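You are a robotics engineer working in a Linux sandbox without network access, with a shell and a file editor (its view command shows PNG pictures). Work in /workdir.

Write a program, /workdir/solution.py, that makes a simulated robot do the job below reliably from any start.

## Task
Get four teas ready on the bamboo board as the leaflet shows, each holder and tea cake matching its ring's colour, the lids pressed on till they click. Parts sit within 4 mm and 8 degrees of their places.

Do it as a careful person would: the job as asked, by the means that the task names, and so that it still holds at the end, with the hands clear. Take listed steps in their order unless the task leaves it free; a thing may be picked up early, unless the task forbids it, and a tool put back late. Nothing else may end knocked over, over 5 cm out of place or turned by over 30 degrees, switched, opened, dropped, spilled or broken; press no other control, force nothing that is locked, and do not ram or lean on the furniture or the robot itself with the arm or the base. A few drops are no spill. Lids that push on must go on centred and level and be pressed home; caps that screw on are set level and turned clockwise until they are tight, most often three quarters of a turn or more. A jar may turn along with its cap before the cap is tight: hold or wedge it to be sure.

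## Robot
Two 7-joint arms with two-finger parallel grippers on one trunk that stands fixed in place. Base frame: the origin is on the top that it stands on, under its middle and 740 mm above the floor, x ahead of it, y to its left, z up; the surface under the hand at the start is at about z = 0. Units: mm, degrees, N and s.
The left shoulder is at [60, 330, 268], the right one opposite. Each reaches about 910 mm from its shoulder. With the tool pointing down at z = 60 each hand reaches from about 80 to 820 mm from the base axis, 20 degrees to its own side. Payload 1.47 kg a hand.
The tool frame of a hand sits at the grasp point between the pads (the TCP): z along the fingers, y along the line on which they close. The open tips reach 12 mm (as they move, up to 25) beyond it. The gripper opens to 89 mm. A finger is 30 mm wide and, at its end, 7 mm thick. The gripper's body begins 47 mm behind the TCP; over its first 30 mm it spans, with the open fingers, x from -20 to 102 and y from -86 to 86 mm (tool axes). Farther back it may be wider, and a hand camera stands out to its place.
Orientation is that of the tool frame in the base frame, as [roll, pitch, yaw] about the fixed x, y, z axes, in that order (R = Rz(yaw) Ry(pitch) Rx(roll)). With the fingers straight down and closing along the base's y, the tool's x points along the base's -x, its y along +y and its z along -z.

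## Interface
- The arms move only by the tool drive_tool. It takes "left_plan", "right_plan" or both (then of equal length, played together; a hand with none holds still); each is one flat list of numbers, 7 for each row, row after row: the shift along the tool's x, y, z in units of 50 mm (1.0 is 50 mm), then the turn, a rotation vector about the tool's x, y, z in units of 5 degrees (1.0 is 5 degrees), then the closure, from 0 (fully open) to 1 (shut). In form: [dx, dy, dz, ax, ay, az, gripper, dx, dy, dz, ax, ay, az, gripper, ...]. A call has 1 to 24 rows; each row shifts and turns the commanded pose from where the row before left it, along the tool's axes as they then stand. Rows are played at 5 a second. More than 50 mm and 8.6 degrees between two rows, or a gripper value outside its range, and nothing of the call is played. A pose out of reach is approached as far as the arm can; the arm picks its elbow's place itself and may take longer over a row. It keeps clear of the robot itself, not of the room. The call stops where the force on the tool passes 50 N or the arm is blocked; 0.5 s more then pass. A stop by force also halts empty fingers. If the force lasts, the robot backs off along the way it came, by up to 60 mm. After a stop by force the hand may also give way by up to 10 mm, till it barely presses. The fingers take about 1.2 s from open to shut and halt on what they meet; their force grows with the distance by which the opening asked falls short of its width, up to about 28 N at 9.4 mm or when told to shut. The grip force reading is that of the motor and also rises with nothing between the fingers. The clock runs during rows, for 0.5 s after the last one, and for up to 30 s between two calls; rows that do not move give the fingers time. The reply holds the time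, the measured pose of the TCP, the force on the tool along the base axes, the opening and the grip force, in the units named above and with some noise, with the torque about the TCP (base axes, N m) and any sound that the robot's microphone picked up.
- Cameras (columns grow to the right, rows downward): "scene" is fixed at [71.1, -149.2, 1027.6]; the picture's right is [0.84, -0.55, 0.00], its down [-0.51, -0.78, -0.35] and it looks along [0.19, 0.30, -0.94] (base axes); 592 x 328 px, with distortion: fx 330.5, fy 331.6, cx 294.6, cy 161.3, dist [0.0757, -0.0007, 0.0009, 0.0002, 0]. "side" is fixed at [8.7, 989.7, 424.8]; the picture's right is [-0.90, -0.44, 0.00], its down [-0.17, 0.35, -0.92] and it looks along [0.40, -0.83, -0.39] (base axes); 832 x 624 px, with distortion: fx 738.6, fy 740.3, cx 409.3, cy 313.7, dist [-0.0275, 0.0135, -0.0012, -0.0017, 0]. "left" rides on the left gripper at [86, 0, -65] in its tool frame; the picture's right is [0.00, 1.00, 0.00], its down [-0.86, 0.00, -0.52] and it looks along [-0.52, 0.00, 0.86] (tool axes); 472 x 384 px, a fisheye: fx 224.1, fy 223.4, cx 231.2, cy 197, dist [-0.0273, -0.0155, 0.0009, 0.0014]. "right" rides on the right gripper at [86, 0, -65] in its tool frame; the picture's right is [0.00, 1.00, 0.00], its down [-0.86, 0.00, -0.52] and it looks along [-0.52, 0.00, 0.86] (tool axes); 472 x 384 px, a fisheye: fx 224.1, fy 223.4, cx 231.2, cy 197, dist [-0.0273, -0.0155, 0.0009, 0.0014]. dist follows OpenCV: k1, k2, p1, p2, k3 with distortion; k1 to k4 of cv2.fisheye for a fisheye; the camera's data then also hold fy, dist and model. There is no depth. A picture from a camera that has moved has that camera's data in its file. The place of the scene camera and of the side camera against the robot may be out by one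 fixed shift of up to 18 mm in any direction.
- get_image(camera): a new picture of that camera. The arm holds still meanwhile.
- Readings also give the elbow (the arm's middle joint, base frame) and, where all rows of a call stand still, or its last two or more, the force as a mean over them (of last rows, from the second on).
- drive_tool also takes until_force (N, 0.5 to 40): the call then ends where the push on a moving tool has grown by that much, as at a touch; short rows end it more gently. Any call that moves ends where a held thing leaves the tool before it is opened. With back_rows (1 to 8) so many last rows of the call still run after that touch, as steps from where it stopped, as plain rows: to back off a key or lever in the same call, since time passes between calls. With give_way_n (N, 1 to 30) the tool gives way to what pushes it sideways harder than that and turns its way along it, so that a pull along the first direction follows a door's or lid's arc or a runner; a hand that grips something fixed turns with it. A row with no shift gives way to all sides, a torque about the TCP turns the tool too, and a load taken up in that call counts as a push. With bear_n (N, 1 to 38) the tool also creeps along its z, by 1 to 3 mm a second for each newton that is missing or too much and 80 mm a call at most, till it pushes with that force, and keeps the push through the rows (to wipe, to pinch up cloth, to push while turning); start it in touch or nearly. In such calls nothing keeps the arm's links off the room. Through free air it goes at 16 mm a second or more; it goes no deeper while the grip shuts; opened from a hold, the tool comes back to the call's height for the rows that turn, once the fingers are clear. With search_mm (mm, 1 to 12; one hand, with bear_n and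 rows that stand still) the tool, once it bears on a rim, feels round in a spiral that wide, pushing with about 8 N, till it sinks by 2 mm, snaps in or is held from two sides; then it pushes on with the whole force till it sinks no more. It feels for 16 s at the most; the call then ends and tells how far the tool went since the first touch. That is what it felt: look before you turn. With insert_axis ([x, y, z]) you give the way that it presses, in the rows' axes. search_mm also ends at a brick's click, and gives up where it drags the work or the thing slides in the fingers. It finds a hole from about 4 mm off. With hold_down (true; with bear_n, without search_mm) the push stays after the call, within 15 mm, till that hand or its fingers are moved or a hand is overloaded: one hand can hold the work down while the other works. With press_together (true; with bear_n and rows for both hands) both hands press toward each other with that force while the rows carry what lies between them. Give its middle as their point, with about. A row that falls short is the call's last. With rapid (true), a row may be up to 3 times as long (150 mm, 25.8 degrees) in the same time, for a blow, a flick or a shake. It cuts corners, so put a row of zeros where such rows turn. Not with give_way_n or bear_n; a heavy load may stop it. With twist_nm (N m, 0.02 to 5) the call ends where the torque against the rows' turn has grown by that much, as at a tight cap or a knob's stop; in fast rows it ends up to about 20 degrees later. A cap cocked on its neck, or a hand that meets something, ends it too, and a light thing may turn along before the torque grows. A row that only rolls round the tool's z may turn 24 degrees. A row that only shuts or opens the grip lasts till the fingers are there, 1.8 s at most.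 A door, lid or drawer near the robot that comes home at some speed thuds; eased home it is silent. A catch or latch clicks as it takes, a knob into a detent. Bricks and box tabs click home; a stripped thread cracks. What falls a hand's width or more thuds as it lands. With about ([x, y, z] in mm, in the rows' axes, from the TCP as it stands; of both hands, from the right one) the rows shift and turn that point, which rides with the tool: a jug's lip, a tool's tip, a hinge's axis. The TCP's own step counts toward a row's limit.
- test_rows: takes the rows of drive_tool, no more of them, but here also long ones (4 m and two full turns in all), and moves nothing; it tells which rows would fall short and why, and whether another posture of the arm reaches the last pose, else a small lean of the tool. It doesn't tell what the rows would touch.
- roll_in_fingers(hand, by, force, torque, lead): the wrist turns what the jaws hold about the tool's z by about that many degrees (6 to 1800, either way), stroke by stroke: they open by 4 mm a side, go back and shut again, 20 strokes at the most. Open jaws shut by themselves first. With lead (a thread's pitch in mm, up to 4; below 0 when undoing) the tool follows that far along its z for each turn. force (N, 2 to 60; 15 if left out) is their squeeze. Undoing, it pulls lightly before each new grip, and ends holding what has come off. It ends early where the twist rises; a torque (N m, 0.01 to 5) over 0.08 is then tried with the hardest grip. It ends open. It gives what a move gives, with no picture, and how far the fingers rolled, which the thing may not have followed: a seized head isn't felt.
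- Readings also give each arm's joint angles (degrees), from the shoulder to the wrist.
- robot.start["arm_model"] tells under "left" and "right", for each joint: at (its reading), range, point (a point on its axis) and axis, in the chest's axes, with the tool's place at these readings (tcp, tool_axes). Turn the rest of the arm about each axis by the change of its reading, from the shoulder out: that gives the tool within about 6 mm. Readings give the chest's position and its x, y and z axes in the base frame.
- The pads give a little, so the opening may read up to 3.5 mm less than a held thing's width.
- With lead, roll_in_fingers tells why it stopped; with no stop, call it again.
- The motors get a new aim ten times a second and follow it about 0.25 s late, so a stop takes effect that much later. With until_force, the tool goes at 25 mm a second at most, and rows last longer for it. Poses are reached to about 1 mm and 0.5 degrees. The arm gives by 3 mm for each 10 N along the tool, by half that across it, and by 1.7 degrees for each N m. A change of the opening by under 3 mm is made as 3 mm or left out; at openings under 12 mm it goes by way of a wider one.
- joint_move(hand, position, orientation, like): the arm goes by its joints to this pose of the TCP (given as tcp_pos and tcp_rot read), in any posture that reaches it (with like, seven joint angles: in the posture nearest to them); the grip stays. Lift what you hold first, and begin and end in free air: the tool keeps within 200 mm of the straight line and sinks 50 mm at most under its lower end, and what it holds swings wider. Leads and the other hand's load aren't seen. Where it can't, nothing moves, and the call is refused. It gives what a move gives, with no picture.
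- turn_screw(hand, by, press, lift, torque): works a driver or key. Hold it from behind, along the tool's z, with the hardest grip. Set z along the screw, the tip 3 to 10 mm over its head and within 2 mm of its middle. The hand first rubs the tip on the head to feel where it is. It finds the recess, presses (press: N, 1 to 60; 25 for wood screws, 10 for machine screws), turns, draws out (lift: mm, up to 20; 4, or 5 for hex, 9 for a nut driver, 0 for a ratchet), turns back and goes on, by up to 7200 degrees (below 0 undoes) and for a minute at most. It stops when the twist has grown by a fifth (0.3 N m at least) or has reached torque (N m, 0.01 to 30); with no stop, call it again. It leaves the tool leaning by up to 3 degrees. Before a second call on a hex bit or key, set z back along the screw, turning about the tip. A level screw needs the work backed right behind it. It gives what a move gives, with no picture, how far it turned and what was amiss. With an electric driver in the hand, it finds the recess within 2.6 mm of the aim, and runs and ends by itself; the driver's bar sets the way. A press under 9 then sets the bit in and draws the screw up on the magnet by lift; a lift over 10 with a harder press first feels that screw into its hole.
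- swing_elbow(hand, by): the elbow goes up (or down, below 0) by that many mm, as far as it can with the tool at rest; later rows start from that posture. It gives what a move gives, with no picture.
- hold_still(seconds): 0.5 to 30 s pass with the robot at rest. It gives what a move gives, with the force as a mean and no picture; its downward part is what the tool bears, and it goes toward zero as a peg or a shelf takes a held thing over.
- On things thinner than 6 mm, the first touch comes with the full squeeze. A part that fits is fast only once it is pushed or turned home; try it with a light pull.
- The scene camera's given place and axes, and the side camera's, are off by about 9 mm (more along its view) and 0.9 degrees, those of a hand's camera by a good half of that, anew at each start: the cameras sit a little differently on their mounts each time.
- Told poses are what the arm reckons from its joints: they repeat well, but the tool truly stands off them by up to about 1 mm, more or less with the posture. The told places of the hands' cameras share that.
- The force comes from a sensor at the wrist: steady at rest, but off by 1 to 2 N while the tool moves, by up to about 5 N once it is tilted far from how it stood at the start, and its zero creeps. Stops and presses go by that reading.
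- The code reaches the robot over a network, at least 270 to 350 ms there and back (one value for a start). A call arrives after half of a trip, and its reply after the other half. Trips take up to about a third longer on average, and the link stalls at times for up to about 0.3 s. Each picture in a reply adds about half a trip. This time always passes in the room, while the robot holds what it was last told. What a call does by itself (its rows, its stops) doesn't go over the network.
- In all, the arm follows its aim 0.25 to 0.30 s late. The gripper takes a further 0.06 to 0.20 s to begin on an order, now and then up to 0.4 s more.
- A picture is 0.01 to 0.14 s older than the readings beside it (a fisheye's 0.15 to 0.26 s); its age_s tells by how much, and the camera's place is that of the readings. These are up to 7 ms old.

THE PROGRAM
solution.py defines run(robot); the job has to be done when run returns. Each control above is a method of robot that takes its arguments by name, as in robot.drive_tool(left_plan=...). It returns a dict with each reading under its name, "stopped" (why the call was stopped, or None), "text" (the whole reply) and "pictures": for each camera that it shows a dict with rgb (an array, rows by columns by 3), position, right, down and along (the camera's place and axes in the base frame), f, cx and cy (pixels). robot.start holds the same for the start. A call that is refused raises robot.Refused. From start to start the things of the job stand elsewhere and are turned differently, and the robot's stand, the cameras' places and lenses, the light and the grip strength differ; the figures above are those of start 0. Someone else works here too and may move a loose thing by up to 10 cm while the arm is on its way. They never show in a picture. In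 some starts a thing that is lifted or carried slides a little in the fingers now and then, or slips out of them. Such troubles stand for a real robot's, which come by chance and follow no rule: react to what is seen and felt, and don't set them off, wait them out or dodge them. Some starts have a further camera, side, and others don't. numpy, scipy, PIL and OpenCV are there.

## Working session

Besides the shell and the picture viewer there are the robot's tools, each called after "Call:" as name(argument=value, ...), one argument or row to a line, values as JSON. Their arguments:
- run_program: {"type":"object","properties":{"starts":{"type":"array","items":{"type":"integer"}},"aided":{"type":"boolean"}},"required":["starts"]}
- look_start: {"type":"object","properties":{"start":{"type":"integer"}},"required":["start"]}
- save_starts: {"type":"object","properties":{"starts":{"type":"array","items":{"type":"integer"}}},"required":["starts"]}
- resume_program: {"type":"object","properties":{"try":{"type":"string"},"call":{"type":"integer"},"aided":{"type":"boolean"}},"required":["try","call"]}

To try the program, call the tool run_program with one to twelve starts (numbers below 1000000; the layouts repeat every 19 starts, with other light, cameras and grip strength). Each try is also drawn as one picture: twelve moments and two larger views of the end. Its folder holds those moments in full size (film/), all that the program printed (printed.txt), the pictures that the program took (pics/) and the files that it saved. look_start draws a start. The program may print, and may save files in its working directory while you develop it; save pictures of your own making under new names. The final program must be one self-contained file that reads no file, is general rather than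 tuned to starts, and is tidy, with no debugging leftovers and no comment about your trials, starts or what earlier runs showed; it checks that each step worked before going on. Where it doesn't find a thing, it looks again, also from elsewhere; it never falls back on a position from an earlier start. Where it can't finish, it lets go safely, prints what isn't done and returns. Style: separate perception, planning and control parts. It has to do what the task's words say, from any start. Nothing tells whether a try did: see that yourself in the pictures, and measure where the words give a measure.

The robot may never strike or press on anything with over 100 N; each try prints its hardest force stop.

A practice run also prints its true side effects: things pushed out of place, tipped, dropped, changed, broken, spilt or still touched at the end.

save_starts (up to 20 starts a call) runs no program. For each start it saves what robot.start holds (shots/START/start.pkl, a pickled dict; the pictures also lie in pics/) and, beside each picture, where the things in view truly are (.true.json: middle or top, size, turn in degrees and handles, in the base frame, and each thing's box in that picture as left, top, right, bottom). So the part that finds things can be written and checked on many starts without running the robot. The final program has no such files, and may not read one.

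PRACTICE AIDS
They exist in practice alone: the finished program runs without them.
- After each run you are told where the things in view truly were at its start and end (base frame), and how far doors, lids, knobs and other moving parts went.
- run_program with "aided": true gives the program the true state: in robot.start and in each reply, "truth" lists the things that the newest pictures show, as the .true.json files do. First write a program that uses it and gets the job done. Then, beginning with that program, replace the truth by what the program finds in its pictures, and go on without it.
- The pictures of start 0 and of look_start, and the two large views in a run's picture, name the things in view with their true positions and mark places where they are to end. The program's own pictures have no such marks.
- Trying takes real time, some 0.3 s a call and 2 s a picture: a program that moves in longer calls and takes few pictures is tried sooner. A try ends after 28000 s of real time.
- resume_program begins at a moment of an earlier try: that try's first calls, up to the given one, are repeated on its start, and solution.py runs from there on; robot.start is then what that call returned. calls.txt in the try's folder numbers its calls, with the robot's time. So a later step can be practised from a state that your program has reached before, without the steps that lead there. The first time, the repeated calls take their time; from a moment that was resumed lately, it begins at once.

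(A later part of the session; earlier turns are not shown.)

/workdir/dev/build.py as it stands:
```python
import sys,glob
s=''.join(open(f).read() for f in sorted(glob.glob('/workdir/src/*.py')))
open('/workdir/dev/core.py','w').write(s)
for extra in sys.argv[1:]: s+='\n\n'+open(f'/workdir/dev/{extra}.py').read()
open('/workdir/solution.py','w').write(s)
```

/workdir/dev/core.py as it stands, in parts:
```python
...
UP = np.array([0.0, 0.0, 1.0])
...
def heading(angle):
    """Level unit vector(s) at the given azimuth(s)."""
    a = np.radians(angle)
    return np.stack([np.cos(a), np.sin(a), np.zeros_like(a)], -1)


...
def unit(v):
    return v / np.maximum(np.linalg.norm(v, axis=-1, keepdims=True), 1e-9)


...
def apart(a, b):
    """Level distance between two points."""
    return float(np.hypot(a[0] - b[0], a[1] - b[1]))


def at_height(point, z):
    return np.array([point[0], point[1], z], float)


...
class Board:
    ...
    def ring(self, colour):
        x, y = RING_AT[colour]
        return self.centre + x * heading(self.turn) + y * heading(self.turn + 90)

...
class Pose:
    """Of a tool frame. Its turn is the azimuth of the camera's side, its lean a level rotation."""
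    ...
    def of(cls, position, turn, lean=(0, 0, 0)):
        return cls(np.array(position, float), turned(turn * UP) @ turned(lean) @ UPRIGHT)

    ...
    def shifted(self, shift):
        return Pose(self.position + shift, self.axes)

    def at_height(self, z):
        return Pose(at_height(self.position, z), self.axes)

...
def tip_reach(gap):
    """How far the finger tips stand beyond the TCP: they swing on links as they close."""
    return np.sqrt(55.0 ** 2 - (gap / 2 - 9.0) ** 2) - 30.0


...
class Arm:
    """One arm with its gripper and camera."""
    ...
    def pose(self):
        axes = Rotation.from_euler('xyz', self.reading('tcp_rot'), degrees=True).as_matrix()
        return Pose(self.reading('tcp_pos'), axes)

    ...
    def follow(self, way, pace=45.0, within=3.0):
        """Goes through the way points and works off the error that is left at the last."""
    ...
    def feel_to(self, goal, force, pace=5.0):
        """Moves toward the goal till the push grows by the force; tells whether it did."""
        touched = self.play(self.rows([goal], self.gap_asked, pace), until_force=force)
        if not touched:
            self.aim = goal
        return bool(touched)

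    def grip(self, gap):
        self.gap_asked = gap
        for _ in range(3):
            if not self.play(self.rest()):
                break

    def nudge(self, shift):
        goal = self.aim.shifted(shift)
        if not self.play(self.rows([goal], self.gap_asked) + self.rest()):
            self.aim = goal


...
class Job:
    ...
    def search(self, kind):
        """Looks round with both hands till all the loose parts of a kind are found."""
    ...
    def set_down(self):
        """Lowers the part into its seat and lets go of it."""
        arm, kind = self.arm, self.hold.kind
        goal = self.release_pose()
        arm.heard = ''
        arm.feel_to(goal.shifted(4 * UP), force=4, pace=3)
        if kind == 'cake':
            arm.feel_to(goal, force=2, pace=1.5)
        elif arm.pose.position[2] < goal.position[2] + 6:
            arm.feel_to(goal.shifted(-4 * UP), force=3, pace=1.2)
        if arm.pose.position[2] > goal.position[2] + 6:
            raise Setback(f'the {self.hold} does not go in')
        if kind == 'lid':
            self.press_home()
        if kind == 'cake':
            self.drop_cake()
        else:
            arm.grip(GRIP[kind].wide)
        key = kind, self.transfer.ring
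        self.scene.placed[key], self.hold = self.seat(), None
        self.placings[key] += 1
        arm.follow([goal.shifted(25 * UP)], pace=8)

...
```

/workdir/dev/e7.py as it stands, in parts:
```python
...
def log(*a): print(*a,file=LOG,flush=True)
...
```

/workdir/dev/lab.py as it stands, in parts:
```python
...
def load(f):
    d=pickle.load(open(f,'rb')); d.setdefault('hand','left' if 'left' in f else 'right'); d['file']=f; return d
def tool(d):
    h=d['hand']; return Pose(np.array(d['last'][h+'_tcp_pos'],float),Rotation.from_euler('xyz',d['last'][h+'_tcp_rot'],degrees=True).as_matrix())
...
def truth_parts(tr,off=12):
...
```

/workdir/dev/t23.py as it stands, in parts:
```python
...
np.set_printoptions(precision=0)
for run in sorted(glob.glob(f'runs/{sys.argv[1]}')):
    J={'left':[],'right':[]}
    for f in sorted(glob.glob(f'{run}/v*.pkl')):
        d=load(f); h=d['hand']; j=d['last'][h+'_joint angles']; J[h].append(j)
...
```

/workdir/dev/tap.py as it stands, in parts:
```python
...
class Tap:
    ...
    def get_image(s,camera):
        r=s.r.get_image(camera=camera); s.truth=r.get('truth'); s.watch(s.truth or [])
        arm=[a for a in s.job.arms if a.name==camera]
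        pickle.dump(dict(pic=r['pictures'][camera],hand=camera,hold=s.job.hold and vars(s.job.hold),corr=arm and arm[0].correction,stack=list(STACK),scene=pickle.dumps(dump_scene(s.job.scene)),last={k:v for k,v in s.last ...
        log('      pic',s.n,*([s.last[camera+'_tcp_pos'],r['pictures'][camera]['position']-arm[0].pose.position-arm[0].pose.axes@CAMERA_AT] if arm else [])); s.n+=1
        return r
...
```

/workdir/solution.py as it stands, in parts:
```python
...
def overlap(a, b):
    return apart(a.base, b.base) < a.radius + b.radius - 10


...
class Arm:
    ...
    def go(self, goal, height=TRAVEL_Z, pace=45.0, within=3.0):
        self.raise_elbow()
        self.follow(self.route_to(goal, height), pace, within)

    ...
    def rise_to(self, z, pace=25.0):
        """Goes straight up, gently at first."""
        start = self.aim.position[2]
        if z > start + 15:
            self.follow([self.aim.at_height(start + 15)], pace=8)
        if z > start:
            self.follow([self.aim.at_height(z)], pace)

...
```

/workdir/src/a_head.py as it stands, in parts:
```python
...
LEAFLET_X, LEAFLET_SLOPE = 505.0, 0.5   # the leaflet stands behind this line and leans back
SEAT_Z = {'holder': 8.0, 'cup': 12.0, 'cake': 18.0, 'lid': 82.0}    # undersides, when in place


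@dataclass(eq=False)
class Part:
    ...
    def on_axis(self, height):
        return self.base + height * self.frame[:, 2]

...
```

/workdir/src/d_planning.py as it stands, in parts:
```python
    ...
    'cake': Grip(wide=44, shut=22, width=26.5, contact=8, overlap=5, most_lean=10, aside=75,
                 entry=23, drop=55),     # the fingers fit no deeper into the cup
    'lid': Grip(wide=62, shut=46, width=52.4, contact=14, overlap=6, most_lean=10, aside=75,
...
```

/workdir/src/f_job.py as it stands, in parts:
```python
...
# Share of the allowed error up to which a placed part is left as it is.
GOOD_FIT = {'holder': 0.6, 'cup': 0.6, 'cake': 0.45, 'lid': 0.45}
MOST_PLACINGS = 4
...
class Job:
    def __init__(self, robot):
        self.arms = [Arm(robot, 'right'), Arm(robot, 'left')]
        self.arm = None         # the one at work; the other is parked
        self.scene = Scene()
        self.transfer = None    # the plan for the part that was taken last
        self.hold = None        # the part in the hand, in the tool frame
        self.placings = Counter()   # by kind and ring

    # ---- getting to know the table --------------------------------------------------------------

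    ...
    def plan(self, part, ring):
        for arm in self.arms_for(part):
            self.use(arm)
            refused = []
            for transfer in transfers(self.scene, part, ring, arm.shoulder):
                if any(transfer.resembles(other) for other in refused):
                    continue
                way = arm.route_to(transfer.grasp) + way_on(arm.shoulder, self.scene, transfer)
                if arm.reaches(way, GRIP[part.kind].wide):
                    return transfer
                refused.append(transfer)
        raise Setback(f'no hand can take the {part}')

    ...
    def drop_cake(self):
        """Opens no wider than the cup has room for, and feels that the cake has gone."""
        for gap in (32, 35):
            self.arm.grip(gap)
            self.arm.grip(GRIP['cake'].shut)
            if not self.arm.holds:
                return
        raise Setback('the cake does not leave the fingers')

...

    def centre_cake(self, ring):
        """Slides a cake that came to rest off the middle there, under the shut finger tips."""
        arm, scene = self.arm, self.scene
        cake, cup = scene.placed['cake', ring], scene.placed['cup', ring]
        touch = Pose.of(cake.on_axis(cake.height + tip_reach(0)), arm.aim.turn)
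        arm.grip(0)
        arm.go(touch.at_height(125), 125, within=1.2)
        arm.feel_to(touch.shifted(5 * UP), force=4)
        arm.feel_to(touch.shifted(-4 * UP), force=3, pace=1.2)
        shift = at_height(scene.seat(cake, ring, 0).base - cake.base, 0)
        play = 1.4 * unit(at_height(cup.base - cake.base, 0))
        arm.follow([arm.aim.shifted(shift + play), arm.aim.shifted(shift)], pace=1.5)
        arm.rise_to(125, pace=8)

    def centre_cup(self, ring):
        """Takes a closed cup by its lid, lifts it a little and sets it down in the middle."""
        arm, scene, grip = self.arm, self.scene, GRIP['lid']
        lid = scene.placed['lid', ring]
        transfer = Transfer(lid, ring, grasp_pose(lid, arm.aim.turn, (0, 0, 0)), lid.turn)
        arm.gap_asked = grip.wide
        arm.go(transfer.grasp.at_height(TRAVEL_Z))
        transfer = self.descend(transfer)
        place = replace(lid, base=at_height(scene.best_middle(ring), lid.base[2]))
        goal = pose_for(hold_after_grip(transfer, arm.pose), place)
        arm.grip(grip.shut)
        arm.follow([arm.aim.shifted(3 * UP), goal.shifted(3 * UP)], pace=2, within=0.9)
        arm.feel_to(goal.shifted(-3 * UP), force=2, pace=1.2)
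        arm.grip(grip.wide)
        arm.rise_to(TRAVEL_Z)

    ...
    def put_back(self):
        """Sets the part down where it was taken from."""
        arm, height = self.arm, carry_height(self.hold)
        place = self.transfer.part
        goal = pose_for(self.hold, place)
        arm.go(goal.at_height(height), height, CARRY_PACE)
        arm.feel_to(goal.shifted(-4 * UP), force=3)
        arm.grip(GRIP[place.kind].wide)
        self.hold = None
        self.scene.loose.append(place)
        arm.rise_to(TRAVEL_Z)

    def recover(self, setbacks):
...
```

```bash
cd /workdir && cat > dev/t24.py <<'E'
# cake drops: t24.py runglob
from lab import *
import re
np.set_printoptions(precision=1)
for run in sorted(glob.glob(f'runs/{sys.argv[1]}')):
    L=open(f'{run}/log.txt').read().split('\n'); F=sorted(glob.glob(f'{run}/v*.pkl'))
    for i,l in enumerate(L):
        if l.strip().startswith('drop_cake'):
            n=max(int(x.split()[1]) for x in L[:i] if x.strip().startswith('pic '))
            a,b=load(F[n]),load(F[n+1]); T=tool(a)
            def get(d,kind): return min((p for p in truth_parts(d['truth']) if p.kind==kind),key=lambda p:apart(p.base,T.position))
            ax=heading(np.array([T.turn,T.turn-90])); loc=lambda p: ax@(p.base-T.position)
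            g=[re.search(r'F (\[.*?\]) gap (\S+) (\S+)',x).groups() for x in L[i-1:i+3] if 'drive' in x]
            print(run[5:].ljust(12),a['hand'][0],'turn',str(round(T.turn)).rjust(4),'cake',loc(get(a,'cake')),get(a,'cake').true_tilt,'cup',loc(get(a,'cup')),'-> cake',loc(get(b,'cake')),'cup',loc(get(b,'cup')),*[f'{x[0].replace(" ","")} {x[1]}' for x in g[:2]])
E
python3 dev/t24.py '019*'
```

```text
019_start20  l turn  -60 cake [-0.  -0.4] 0 cup [-0.  -0.4] -> cake [-0.5  0.5] cup [-0.4 -1.7] [-0.1,-0.1,-0.1] 26.5 [-0.2,-0.3,0.2] 31.6
019_start20  l turn  -49 cake [-0.1  0. ] 0 cup [ 1.3 -0.1] -> cake [-1.2  4.4] cup [ 0.5 -0.7] [0.5,-0.6,-0.2] 26.5 [0.0,-0.6,-0.1] 31.6
019_start20  r turn   60 cake [0.3 0.5] 0 cup [0.3 0.5] -> cake [0.3 0.5] cup [0.3 0.5] [-0.2,0.2,-0.3] 26.7 [-0.1,0.4,-0.2] 31.6
019_start20  r turn   60 cake [ 0.3 -0.1] 0 cup [-0.1  1.3] -> cake [-0.1  1.3] cup [-0.1  1.3] [-0.1,0.2,-0.3] 26.7 [-0.2,0.2,-0.2] 31.6
019_start23  l turn  -40 cake [-0.2  0.3] 0 cup [1.2 0.5] -> cake [ 0.5 -0.3] cup [1.2 0.5] [0.0,-0.6,0.1] 26.7 [0.0,-0.3,0.5] 31.7
019_start23  l turn  -50 cake [-0.5  0.3] 1 cup [0.9 0.2] -> cake [0.2 1. ] cup [0.9 0.2] [-0.2,-0.1,0.3] 26.7 [-0.4,-0.2,0.4] 31.4
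019_start23  r turn   60 cake [0.4 0. ] 0 cup [-0.   1.4] -> cake [0.4 0. ] cup [-0.   1.4] [0.5,0.5,-0.2] 26.7 [0.4,-0.4,-0.7] 31.7
019_start23  r turn   60 cake [-0.1  0.3] 0 cup [0.4 1.1] -> cake [-0.1  0.3] cup [0.4 1.1] [0.6,-0.3,-0.6] 26.4 [0.5,-0.2,-0.7] 31.7
019_start25  l turn  -50 cake [0.4 0. ] 0 cup [0.4 0. ] -> cake [-1.1  0.2] cup [0.4 0. ] [-0.1,-0.1,0.1] 26.2 [-0.1,-0.1,0.3] 32.5
019_start25  l turn  -50 cake [-1.3 -0.3] 0 cup [-1.3 -0.3] -> cake [-0.5  0.3] cup [-0.5  0.3] [-0.1,0.1,0.2] 26.2 [-0.1,0.2,0.3] 30.4
019_start25  r turn   60 cake [-1.3  0.5] 0 cup [-1.3  0.5] -> cake [-0.4  0. ] cup [-1.3  0.5] [-0.4,0.0,0.4] 26.9 [-0.3,0.0,0.5] 31.1
019_start25  r turn   60 cake [-0.8 -0.1] 0 cup [-0.8 -0.1] -> cake [-0.8 -0.1] cup [-0.8 -0.1] [-0.6,0.1,0.3] 26.9 [-0.4,0.0,0.4] 31.5
019_start27  l turn  -40 cake [-0.3  0.5] 0 cup [ 1.9 -0.1] -> cake [ 0.5 -0.2] cup [ 1.9 -0.1] [0.1,0.1,0.1] 26.9 [0.1,0.2,0.1] 31.6
019_start27  l turn  -50 cake [0.3 0.3] 0 cup [ 0.9 -0.5] -> cake [-0.5 -0.4] cup [ 0.9 -0.5] [0.2,-0.1,-0.3] 26.9 [0.2,0.0,-0.2] 31.3
019_start27  r turn   60 cake [-0.5  0.1] 0 cup [-0.5  0.1] -> cake [-2.   5.5] cup [-0.5  0.1] [0.0,0.1,0.0] 26.5 [0.0,0.3,0.2] 31.6
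019_start27  r turn   60 cake [ 0.8 -0.2] 0 cup [1.3 0.6] -> cake [0.4 1.1] cup [0.4 1.1] [0.1,0.1,0.0] 26.5 [0.1,0.1,0.0] 31.6
019_start3   l turn  -60 cake [ 0.9 -0. ] 0 cup [ 1.4 -0.9] -> cake [1.8 0.5] cup [ 1.4 -0.9] [0.6,-0.1,-0.2] 26.8 [0.6,-0.1,-0.3] 31.9
019_start3   l turn  -50 cake [-0.   0.6] 0 cup [ 1.9 -1.6] -> cake [-0.   0.6] cup [ 1.3 -0.9] [1.1,-0.3,0.0] 26.8 [1.1,-0.1,-0.1] 30.4
019_start3   r turn   60 cake [-0.5  0.1] 0 cup [-0.   0.9] -> cake [-2.6  2.4] cup [-0.5  0.1] [0.0,-0.1,-0.3] 26.4 [0.1,-0.2,-0.2] 31.7
019_start3   r turn   50 cake [-2.8  0.1] 0 cup [-2.8  0.1] -> cake [-2.8  0.1] cup [-2.  -0.5] [0.1,-0.1,0.0] 26.8 [0.2,-0.1,0.1] 31.9
019_start5   l turn  -49 cake [-0.7  0.5] 0 cup [-0.  -0.3] -> cake [-5.  -0.6] cup [-0.  -0.3] [-0.2,0.2,-0.1] 26.5 [-0.1,-0.1,0.0] 32.0
019_start5   l turn  -50 cake [-1.  -0.6] 0 cup [ 0.4 -0.7] -> cake [ 1.  -1.5] cup [ 0.4 -0.7] [-0.2,0.1,-0.1] 26.5 [0.0,-0.2,0.2] 32.0
019_start5   r turn   60 cake [-0.8 -0.7] 0 cup [ 1.5 -0.8] -> cake [ 0.6 -0.3] cup [ 1.5 -0.8] [0.4,-0.3,-0.1] 26.8 [0.4,-0.4,0.0] 31.7
019_start5   r turn   60 cake [-1.  -0.3] 0 cup [-0.1 -0.8] -> cake [-0.5  0.5] cup [-0.1 -0.8] [0.6,-0.5,-0.1] 26.8 [0.6,-0.6,-0.2] 31.7
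```

```bash
cd /workdir && grep -n "centre_cake" -A22 runs/019_start20/log.txt | cut -c1-190 | head -60
```

```text
569:  centre_cake yellow t=771.9
570-      drive left 3  [271.0, 36.9, 149.7] F [0.1, -0.4, 0.1] gap 0.0 22.2 t 774.5  
571-      drive left 12 {'until_force': 4} [314.9, -19.5, 67.7] F [0.1, -0.5, 0.1] gap 0.0 22.7 t 779.5  
572-      drive left 8 {'until_force': 3} [315.0, -19.8, 61.5] F [0.0, -0.4, 1.5] gap 0.0 22.8 t 782.0 stopped in row 8 (left hand): the force on the tool changed by as much as was asked; th
573-    seen_in_place cake yellow t=789.1
574-      pic 100 [271.0, 37.1, 149.6] [-0.8  0.6 -0.5]
575-    board True [271.9  39.3  18. ] -94.5
576-    refit True white cup [318.4 -17.6  12. ] turn 30 tilt 0.0 match 0.81 err [-0.6  0.4 -0.1] tilt 0
577-    refit True yellow cake [315.7 -18.   18. ] turn -50 tilt 0.0 match 0.85 err [ 0.7  1.  -0.2] tilt 0
578-    placed yellow cake [315.7 -18.   18. ] turn -50 tilt 0.0 match 0.85 err [ 0.7  1.  -0.2] tilt 0 off ring [-3.7  2.6]
579:  centre_cake yellow t=791.4
580-      drive left 3  [271.1, 37.0, 149.7] F [-0.1, -0.6, 0.1] gap 0.0 22.6 t 793.9  
581-      drive left 12 {'until_force': 4} [315.5, -17.5, 67.0] F [0.1, -0.4, -0.1] gap 0.0 22.6 t 798.9  
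582-      drive left 8 {'until_force': 3} [315.4, -17.4, 61.6] F [-0.1, -0.5, 0.7] gap 0.0 22.5 t 801.1 stopped in row 7 (left hand): the force on the tool changed by as much as was asked; t
583-    seen_in_place cake yellow t=807.9
584-      pic 101 [271.7, 36.7, 149.7] [-1.1  0.6 -0.3]
585-    board True [272.3  39.4  18. ] -94.5
586-    refit True white cup [319.6 -17.9  12. ] turn 30 tilt 0.0 match 0.76 err [-0.4  0.1 -0.1] tilt 0
587-    refit True yellow cake [316.9 -18.8  18. ] turn -50 tilt 0.0 match 0.81 err [ 0.9  0.2 -0.2] tilt 0
588-    placed yellow cake [316.9 -18.8  18. ] turn -50 tilt 0.0 match 0.81 err [ 0.9  0.2 -0.2] tilt 0 off ring [-2.8  1.7]
589:  centre_cake yellow t=810.3
590-      drive left 3  [271.7, 36.6, 149.8] F [-0.1, -0.6, -0.2] gap 0.0 22.3 t 812.9  
591-      drive left 12 {'until_force': 4} [317.0, -19.0, 66.9] F [-0.3, -0.4, -0.1] gap 0.0 22.8 t 818.0  
592-      drive left 8 {'until_force': 3} [317.0, -19.3, 61.4] F [-0.5, -0.4, 0.4] gap 0.0 22.4 t 820.2 stopped in row 7 (left hand): the force on the tool changed by as much as was asked; t
593-      MOVED yellow tea cake [318. -18.  27.] tilt 0 by 5
594-    seen_in_place cake yellow t=827.1
595-      pic 102 [271.7, 37.4, 149.8] [-0.8  0.6 -0.7]
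596-    board True [271.9  39.2  18. ] -94.5
597-    refit True white cup [318.8 -18.1  12. ] turn 30 tilt 0.0 match 0.85 err [-1.2 -0.1 -0.1] tilt 0
598-    refit True yellow cake [318.3 -17.6  18. ] turn -50 tilt 0.0 match 0.79 err [ 0.3  0.4 -0.2] tilt 0
599-    placed yellow cake [318.3 -17.6  18. ] turn -50 tilt 0.0 match 0.79 err [ 0.3  0.4 -0.2] tilt 0 off ring [-1.2  3. ]
600-approach cake t=829.4
601-    plan right blue cake [ 378.7 -259.8    4. ] turn 0 tilt 0.0 match 1.00 err [-1.3  0.2 -0.2] tilt 0 blue turn 10 lean 0 -> 60
602-      pic 103 [378.6, -259.5, 149.2] [-0.4 -0.2  0. ]
603-take t=840.5
604-  descend t=840.5
605-      drive right 18 {'until_force': 4} [380.5, -259.6, 59.2] F [0.2, 0.1, 0.3] gap 44.0 0.0 t 847.5  
606-      drive right 3  [380.2, -259.7, 58.8] F [0.2, 0.0, 0.0] gap 44.0 0.0 t 848.9  
607-      pic 104 [380.2, -259.7, 58.8] [-0.5 -0.4  0. ]
608-    close blue cake [ 380.2 -260.1    4. ] turn 0 tilt 0.0 match 0.91 err [ 0.2 -0.1 -0.2] tilt 0
609-      drive right 6 {'until_force': 4} [380.0, -259.6, 30.5] F [-0.3, 0.3, -0.2] gap 44.0 0.1 t 851.5  
610-      drive right 3  [380.1, -259.7, 30.6] F [-0.3, 0.2, -0.3] gap 44.0 0.1 t 853.0  
611-      pic 105 [380.1, -259.7, 30.6] [-0.5 -0.4  0.1]
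```

```bash
cd /workdir && grep -n -B6 "centre_cake" runs/019_start27/log.txt | cut -c1-170 | head -8; cat > dev/e8.py <<'E'
np.set_printoptions(precision=1,suppress=True,linewidth=200)
LOG=open('log.txt','w')
def log(*a): print(*a,file=LOG,flush=True)
def run(robot):
    robot.start.setdefault('arm_model',{'left':{'point':[[60,330,268]]},'right':{'point':[[60,-330,268]]}})
    arm=Arm(robot,'right'); T=robot.get_image(camera='right')['truth']
    b=next(t for t in T if 'board' in t['name']); B=Board(at_height(b['centre'],18),b['yaw']); ring=B.ring('blue')
    def pos(word,tr=None):
        t=min((t for t in tr or arm.reply['truth'] if word in t['name']),key=lambda t:apart(t['centre'],ring))
        return at_height(np.array(t['centre'],float)-12*heading(t['yaw'])*('holder' in word)-ring,0),t['tilt']
    def st(tag): log(tag.ljust(8),'tool',(arm.pose.position-at_height(ring,0)),'F',arm.force,*[f'{w} {pos(w)[0][:2]} {pos(w)[1]}' for w in('cake','guest','blue cup holder')])
    arm.grip(0); turn=arm.aim.turn
    for deeper,size in((0,9),(1.2,9),(2.2,9),(1.2,9),(0.6,9)):
        c=pos('cake')[0]; u=pos('guest')[0]; d=unit(u-c) if apart(u,c)>1.5 else heading(30)
        touch=Pose.of(at_height(ring+c,18+19.6+tip_reach(0)),turn)
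        arm.follow([touch.at_height(max(arm.aim.position[2],75)),touch.shifted(5*UP)],within=1.2); st('above')
        arm.feel_to(touch.shifted(-4*UP),force=3,pace=1.2); st('touch')
        if deeper: arm.nudge(-deeper*UP); st('press')
        for i in range(size//3*2): arm.nudge(1.5*d); st('out')
        for i in range(3): arm.nudge(-1.5*d); st('back')
        arm.nudge(8*UP); st('free'); log('')
E
python3 dev/build.py e8
```

```text
483-      pic 89 [205.8, -32.6, 148.3] [-0.7  0.1  0.2]
484-    board True [295.4  89.   18. ] -90.2
485-    refit True white cup [244.5  34.2  12. ] turn 60 tilt 0.0 match 0.74 err [ 0.5  0.2 -0.1] tilt 0
486-    refit True blue cake [247.8  30.7  18. ] turn 40 tilt 0.0 match 1.00 err [-0.2  0.7 -0.2] tilt 0
487-    placed blue cake [247.8  30.7  18. ] turn 40 tilt 0.0 match 1.00 err [-0.2  0.7 -0.2] tilt 0 off ring [ 4.6 -2.6]
488-correct cake blue t=682.9
489:  centre_cake blue t=682.9
--
```

```bash
cd /workdir && grep -n -E " 68[0-3]\.[0-9] s" runs/019_start27/calls.txt
```

```text
340:340 680.5 s drive_tool
341:341 680.8 s test_rows
342:342 682.9 s drive_tool
343:343 683.2 s get_image
```

Call:
resume_program(
  try="019_start27",
  call=342,
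  aided=true,
)

```text
start 27: the program ran to its end; ended at 799 s after 66 calls; force stops 0; side effects: none; picture: runs/024_start27/film.png
truly, at the start (base frame, mm): bamboo cup board middle [295.0, 90.0, 9.0], turned -90.0 degrees; blue cup holder middle [198.0, 434.0, 25.0], turned 122.0 degrees; white guest cup middle [446.0, 464.0, 41.0], turned -130.0 degrees; blue tea cake middle [370.0, -211.0, 14.0], turned 0.0 degrees; green cup holder middle [224.0, 311.0, 25.0], turned -75.0 degrees; white guest cup middle [445.0, 314.0, 41.0], turned -50.0 degrees; green tea cake middle [290.0, -210.0, 14.0], turned 0.0 degrees; yellow cup holder middle [221.0, -130.0, 25.0], turned 75.0 degrees; white guest cup middle [442.0, -136.0, 41.0], turned -130.0 degrees; yellow tea cake middle [294.0, 390.0, 14.0], turned 0.0 degrees; red cup holder middle [220.0, -289.0, 25.0], turned -75.0 degrees; white guest cup middle [441.0, -286.0, 41.0], turned -50.0 degrees; red tea cake middle [374.0, 389.0, 14.0], turned 0.0 degrees; white cup lid middle [334.0, 478.0, 13.0], turned 0.0 degrees; white cup lid middle [333.0, 302.0, 13.0], turned 0.0 degrees; white cup lid middle [330.0, -122.0, 13.0], turned 0.0 degrees
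truly, at the end (base frame, mm): bamboo cup board middle [295.0, 90.0, 9.0], turned -90.0 degrees; blue cup holder middle [243.0, 21.0, 29.0], turned -88.0 degrees; white guest cup middle [244.0, 147.0, 49.0], turned 170.0 degrees; blue tea cake middle [246.0, 32.0, 28.0], turned 31.0 degrees; green cup holder middle [347.0, 133.0, 29.0], turned -92.0 degrees; white guest cup middle [346.0, 146.0, 49.0], turned -81.0 degrees; green tea cake middle [290.0, -210.0, 14.0], turned 0.0 degrees; yellow cup holder middle [348.0, 22.0, 29.0], turned -90.0 degrees; white guest cup middle [346.0, 34.0, 49.0], turned -101.0 degrees; yellow tea cake middle [345.0, 35.0, 28.0], turned -59.0 degrees; red cup holder middle [243.0, 134.0, 29.0], turned -89.0 degrees; white guest cup middle [243.0, 33.0, 49.0], turned 10.0 degrees; red tea cake middle [243.0, 148.0, 28.0], turned -49.0 degrees; white cup lid middle [334.0, 478.0, 13.0], turned 0.0 degrees; white cup lid middle [333.0, 302.0, 13.0], turned 0.0 degrees; white cup lid middle [330.0, -122.0, 13.0], turned 0.0 degrees
```

```bash
cd /workdir; sed 's/blue cup holder/H/; s/guest/U/' runs/024_start27/log.txt
```

```text
above    tool [ 4.8 -4.  67.1] F [0.  0.1 0.1] cake [ 5. -4.] 0 U [1. 0.] 0 H [ 0.8 -0. ] 0
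touch    tool [ 4.8 -4.  61.4] F [0.  0.  1.1] cake [ 5. -3.] 0 U [1. 0.] 0 H [ 0.8 -0. ] 0
out      tool [ 3.8 -2.7 61.4] F [ 0.1 -0.3  0.5] cake [ 4. -2.] 0 U [1. 1.] 0 H [ 0.8 -0. ] 0
out      tool [ 3.1 -1.7 61.3] F [ 0.1 -0.1  0.1] cake [ 4. -2.] 0 U [0. 2.] 0 H [ 0.8 -0. ] 0
out      tool [ 1.7 -0.2 61.5] F [ 0.  -0.1  0.2] cake [ 3. -1.] 0 U [0. 2.] 0 H [ 0.8 -0. ] 0
out      tool [ 0.7 -0.2 61.4] F [-0.3 -0.1  0. ] cake [ 2. -1.] 0 U [0. 2.] 0 H [ 0.8 -0. ] 0
out      tool [-0.2  0.8 61.5] F [0.1 0.  0. ] cake [2. 0.] 0 U [0. 2.] 0 H [ 0.8 -0. ] 0
out      tool [-2.   2.5 61.6] F [ 0.2 -0.1  0.1] cake [1. 1.] 0 U [0. 2.] 0 H [ 0.8 -0. ] 0
back     tool [-1.   1.1 61.5] F [0.  0.1 0.3] cake [2. 0.] 0 U [1. 1.] 0 H [ 0.8 -0. ] 0
back     tool [ 0.8  0.8 61.7] F [-0.1  0.1  0.1] cake [3. 0.] 0 U [1. 1.] 0 H [ 0.8 -0. ] 0
back     tool [ 1.6 -0.4 61.5] F [0.  0.2 0.2] cake [ 3. -1.] 0 U [1. 1.] 0 H [ 0.8 -0. ] 0
free     tool [ 1.4 -1.  69.1] F [ 0.  -0.1 -0.1] cake [ 3. -1.] 0 U [1. 1.] 0 H [ 0.8 -0. ] 0

above    tool [ 2.5 -1.3 66.6] F [ 0.3  0.1 -0.2] cake [ 3. -1.] 0 U [1. 1.] 0 H [ 0.8 -0. ] 0
touch    tool [ 3.  -0.6 61.4] F [0.1 0.  1.2] cake [ 3. -1.] 0 U [2. 1.] 0 H [ 0.8 -0. ] 0
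press    tool [ 3.1 -0.4 61.3] F [0.1 0.  2.7] cake [ 3. -1.] 0 U [2. 1.] 0 H [ 0.8 -0. ] 0
out      tool [ 2.5 -0.1 61.3] F [ 0.6 -0.1  2.8] cake [3. 0.] 0 U [1. 2.] 0 H [ 0.8 -0. ] 0
out      tool [ 1.1  1.4 61.5] F [ 0.2 -0.2  3. ] cake [1. 1.] 0 U [0. 3.] 0 H [-1.2  2. ] 0
out      tool [ 0.7  1.6 61.5] F [ 0.9 -0.5  3. ] cake [1. 1.] 0 U [-1.  3.] 0 H [-1.2  2. ] 0
out      tool [-0.7  2.9 61.4] F [ 0.9 -0.6  2.9] cake [-1.  3.] 0 U [-1.  3.] 0 H [-1.2  2. ] 0
out      tool [-1.4  4.2 61.5] F [ 1.  -0.7  2.7] cake [-1.  4.] 0 U [-2.  3.] 0 H [-1.2  2. ] 0
out      tool [-2.8  5.3 61.3] F [ 1.  -0.6  2.8] cake [-3.  5.] 0 U [-2.  3.] 0 H [-1.2  2. ] 0
back     tool [-1.9  4.5 61.2] F [-0.1  0.4  2.7] cake [-2.  4.] 0 U [-1.  2.] 0 H [-0.2  1. ] 0
back     tool [-1.3  3.7 61.4] F [0.  0.7 2.6] cake [-1.  3.] 0 U [0. 2.] 0 H [-0.2  1. ] 0
back     tool [-0.3  2.4 61.3] F [-0.3  0.8  2.6] cake [0. 2.] 0 U [1. 1.] 0 H [ 0.8 -0. ] 0
free     tool [-0.5  2.2 68.3] F [ 0.2  0.1 -0.1] cake [0. 2.] 0 U [1. 0.] 0 H [ 0.8 -0. ] 0

above    tool [-0.4  1.3 67.1] F [ 0.  -0.1  0.2] cake [0. 2.] 0 U [1. 0.] 0 H [ 0.8 -0. ] 0
touch    tool [ 0.   2.2 61.3] F [0.2 0.3 0.7] cake [0. 2.] 0 U [1. 0.] 0 H [ 0.8 -0. ] 0
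press    tool [ 0.2  2.2 61.1] F [-0.1  0.2  4. ] cake [0. 2.] 0 U [1. 0.] 0 H [ 0.8 -0. ] 0
out      tool [ 0.9  1.2 61.2] F [-0.3  0.8  4. ] cake [1. 1.] 0 U [2. 0.] 0 H [ 0.8 -1. ] 0
out      tool [ 1.7  0.1 61.2] F [-0.4  0.7  3.9] cake [2. 0.] 0 U [ 3. -2.] 0 H [ 0.8 -1. ] 0
out      tool [ 2.  -0.7 61.1] F [-1.2  1.1  4. ] cake [ 2. -1.] 0 U [ 3. -2.] 0 H [ 0.8 -1. ] 0
out      tool [ 2.5 -2.2 61.4] F [-0.8  1.3  3.9] cake [ 2. -2.] 0 U [ 3. -2.] 0 H [ 0.8 -1. ] 0
out      tool [ 3.1 -3.1 61.1] F [-1.   1.3  4.1] cake [ 3. -3.] 0 U [ 3. -3.] 0 H [ 0.8 -1. ] 0
out      tool [ 3.9 -4.6 61.2] F [-0.8  1.3  4. ] cake [ 4. -5.] 0 U [ 2. -3.] 0 H [ 0.8 -1. ] 0
back     tool [ 4.1 -4.1 61.2] F [-0.5 -0.5  4.8] cake [ 4. -4.] 0 U [ 3. -2.] 0 H [ 0.8 -1. ] 0
back     tool [ 3.9 -3.  61.3] F [ 0.  -0.6  4.9] cake [ 4. -3.] 0 U [ 2. -1.] 0 H [ 0.8 -1. ] 0
back     tool [ 2.4 -1.8 61.2] F [ 0.5 -0.3  4.5] cake [ 2. -2.] 0 U [1. 0.] 0 H [ 0.6 -0. ] 0
free     tool [ 2.2 -2.  67.1] F [ 0.2  0.1 -0.2] cake [ 2. -2.] 0 U [1. 0.] 0 H [-0.4 -1. ] 0

above    tool [ 1.8 -3.  67.1] F [0.1 0.1 0. ] cake [ 2. -2.] 0 U [1. 0.] 0 H [-0.4 -1. ] 0
touch    tool [ 2.3 -2.5 61.5] F [-0.1  0.4  0.9] cake [ 2. -2.] 0 U [1. 0.] 0 H [-0.4 -1. ] 0
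press    tool [ 2.4 -2.4 61.3] F [-0.1  0.   2.8] cake [ 2. -2.] 0 U [1. 0.] 0 H [-0.4 -0. ] 0
out      tool [ 1.9 -1.1 61. ] F [ 0.3 -0.4  3.1] cake [ 2. -1.] 0 U [0. 1.] 0 H [-0.4 -0. ] 0
out      tool [ 1.5  0.  61.2] F [ 0.3 -0.5  3. ] cake [1. 0.] 0 U [0. 2.] 0 H [-0.4  1. ] 0
out      tool [ 0.7  1.  61.1] F [ 0.3 -0.6  3. ] cake [1. 1.] 0 U [-1.  3.] 0 H [-0.4  2. ] 0
out      tool [ 0.1  2.6 61.4] F [ 0.6 -1.   2.9] cake [0. 3.] 0 U [-1.  4.] 0 H [-0.4  2. ] 0
out      tool [-0.5  3.4 61.3] F [ 0.5 -0.9  3. ] cake [-1.  4.] 0 U [-1.  4.] 0 H [-0.4  2. ] 0
out      tool [-1.9  5.3 61.3] F [ 0.6 -1.   2.8] cake [-2.  6.] 0 U [-1.  4.] 0 H [-0.4  2. ] 0
back     tool [-1.5  4.8 61.3] F [-0.1  0.4  2.5] cake [-2.  5.] 0 U [-1.  3.] 0 H [-0.4  2. ] 0
back     tool [-0.9  2.9 61.3] F [0.1 0.5 2.9] cake [-1.  3.] 0 U [0. 1.] 0 H [-0.4 -0. ] 0
back     tool [-0.3  2.2 61.3] F [-0.2  0.6  2.9] cake [0. 2.] 0 U [1. 0.] 0 H [-0.4 -0. ] 0
free     tool [-0.6  1.2 67.7] F [ 0.2 -0.1 -0.1] cake [-1.  2.] 0 U [1. 0.] 0 H [-0.4 -0. ] 0

above    tool [-1.3  1.5 67. ] F [0.2 0.1 0.1] cake [-1.  2.] 0 U [1. 0.] 0 H [-0.4 -0. ] 0
touch    tool [-1.   2.4 61.4] F [ 0.  -0.3  1.1] cake [0. 3.] 0 U [1. 1.] 0 H [ 0.6 -0. ] 0
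press    tool [-1.1  1.7 61.2] F [0.2 0.5 2.6] cake [0. 2.] 0 U [1. 0.] 0 H [ 0.6 -0. ] 0
out      tool [-0.2  1.4 61.2] F [-0.3  0.   3. ] cake [0. 2.] 0 U [1. 0.] 0 H [ 0.6 -0. ] 0
out      tool [ 0.5  0.2 61.3] F [-0.1  0.4  3.3] cake [1. 1.] 0 U [ 2. -1.] 0 H [ 0.6 -1. ] 0
out      tool [ 1.  -0.8 61.1] F [-0.4  0.8  3.2] cake [2. 0.] 0 U [ 3. -2.] 0 H [ 1.6 -1. ] 0
out      tool [ 2.3 -1.8 61.1] F [-1.   0.8  3.1] cake [ 3. -2.] 0 U [ 3. -2.] 0 H [ 1.6 -1. ] 0
out      tool [ 2.8 -2.6 61.2] F [-0.8  1.   2.9] cake [ 4. -2.] 0 U [ 3. -2.] 0 H [ 1.6 -1. ] 0
out      tool [ 4.2 -3.7 61.2] F [-0.9  0.9  3.2] cake [ 5. -3.] 0 U [ 3. -2.] 0 H [ 1.6 -1. ] 0
back     tool [ 4.1 -3.7 61.1] F [-0.1  0.4  3.1] cake [ 5. -3.] 0 U [ 3. -2.] 0 H [ 1.6 -1. ] 0
back     tool [ 2.8 -2.6 61.2] F [ 0.8 -0.3  3.4] cake [ 4. -2.] 0 U [ 1. -1.] 0 H [ 0.6 -1. ] 0
back     tool [ 2.3 -2.  61.2] F [ 0.5 -0.5  3.4] cake [ 3. -2.] 0 U [1. 0.] 0 H [ 0.6 -0. ] 0
free     tool [ 1.5 -1.1 68.7] F [ 0.   0.  -0.2] cake [ 3. -2.] 0 U [ 0. -1.] 0 H [-0.4 -1. ] 0
```

```bash
cd /workdir && python3 - <<'E'
p='src/f_job.py'; s=open(p).read()
old=s[s.index("    def centre_cake(self, ring):"):s.index("    def centre_cup(self, ring):")]
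new='''    def centre_cake(self, ring):
        """Slides a cake that came to rest off the middle there, under the shut finger tips."""
        arm, scene = self.arm, self.scene
        cake, cup = scene.placed['cake', ring], scene.placed['cup', ring]
        touch = Pose.of(cake.on_axis(cake.height + tip_reach(0)), arm.aim.turn)
        arm.grip(0)
        arm.go(touch.at_height(125), 125, within=1.2)
        arm.feel_to(touch.shifted(5 * UP), force=4)
        if arm.feel_to(touch.shifted(-4 * UP), force=3, pace=1.2):
            arm.nudge(-1.2 * UP)
            pressing = arm.aim
            for point in centring_stroke(cake.base, cup.base, scene.board.ring(ring)):
                arm.follow([pressing.shifted(at_height(point - cake.base, 0))], pace=1.5)
        arm.rise_to(125, pace=8)

'''
s=s.replace(old,new)
s=s.replace("for gap in (32, 35):","for gap in (29, 32):")
s=s.replace("'cake': 0.45, 'lid': 0.45}","'cake': 0.4, 'lid': 0.4}")
s=s.replace("""        self.placings = Counter()   # by kind and ring
""","""        self.placings = Counter()   # by kind and ring
        self.given_up = []      # plans that did not work out
""")
s=s.replace("""            refused = []
""","""            refused = [old for old in self.given_up if overlap(old.part, part)]
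""")
s=s.replace("""        self.scene.loose.append(place)
""","""        self.scene.loose.append(place)
        self.given_up.append(self.transfer)
""")
open(p,'w').write(s)
p='src/d_planning.py'; s=open(p).read()
s=s.replace("entry=23, drop=55),","entry=30, drop=48),")
s=s.rstrip('\n')+'''


def centring_stroke(cake, cup, ring):
    """The two points to which a cake is dragged, for it and its cup to end in the ring's middle.

    The cup comes along till it has used up its play; only then does the cake slide in it.
    """
    way, off = unit(at_height(cup - cake, 0)), at_height(cup - ring, 0)
    room = np.sqrt(max(CUP_PLAY ** 2 - np.cross(off, way)[2] ** 2, 0)) - off @ way
    return cup + max(room, 0) * way, ring
'''
open(p,'w').write(s)
p='src/a_head.py'; s=open(p).read()
s=s.replace("""# undersides, when in place
""","""# undersides, when in place
CUP_PLAY = 3.7      # how far a cup can shift from the middle of its ring, its holder with it
""")
open(p,'w').write(s)
E
python3 dev/build.py tap && python3 -c "import ast;ast.parse(open('solution.py').read())"
```

```text
(no output)
```

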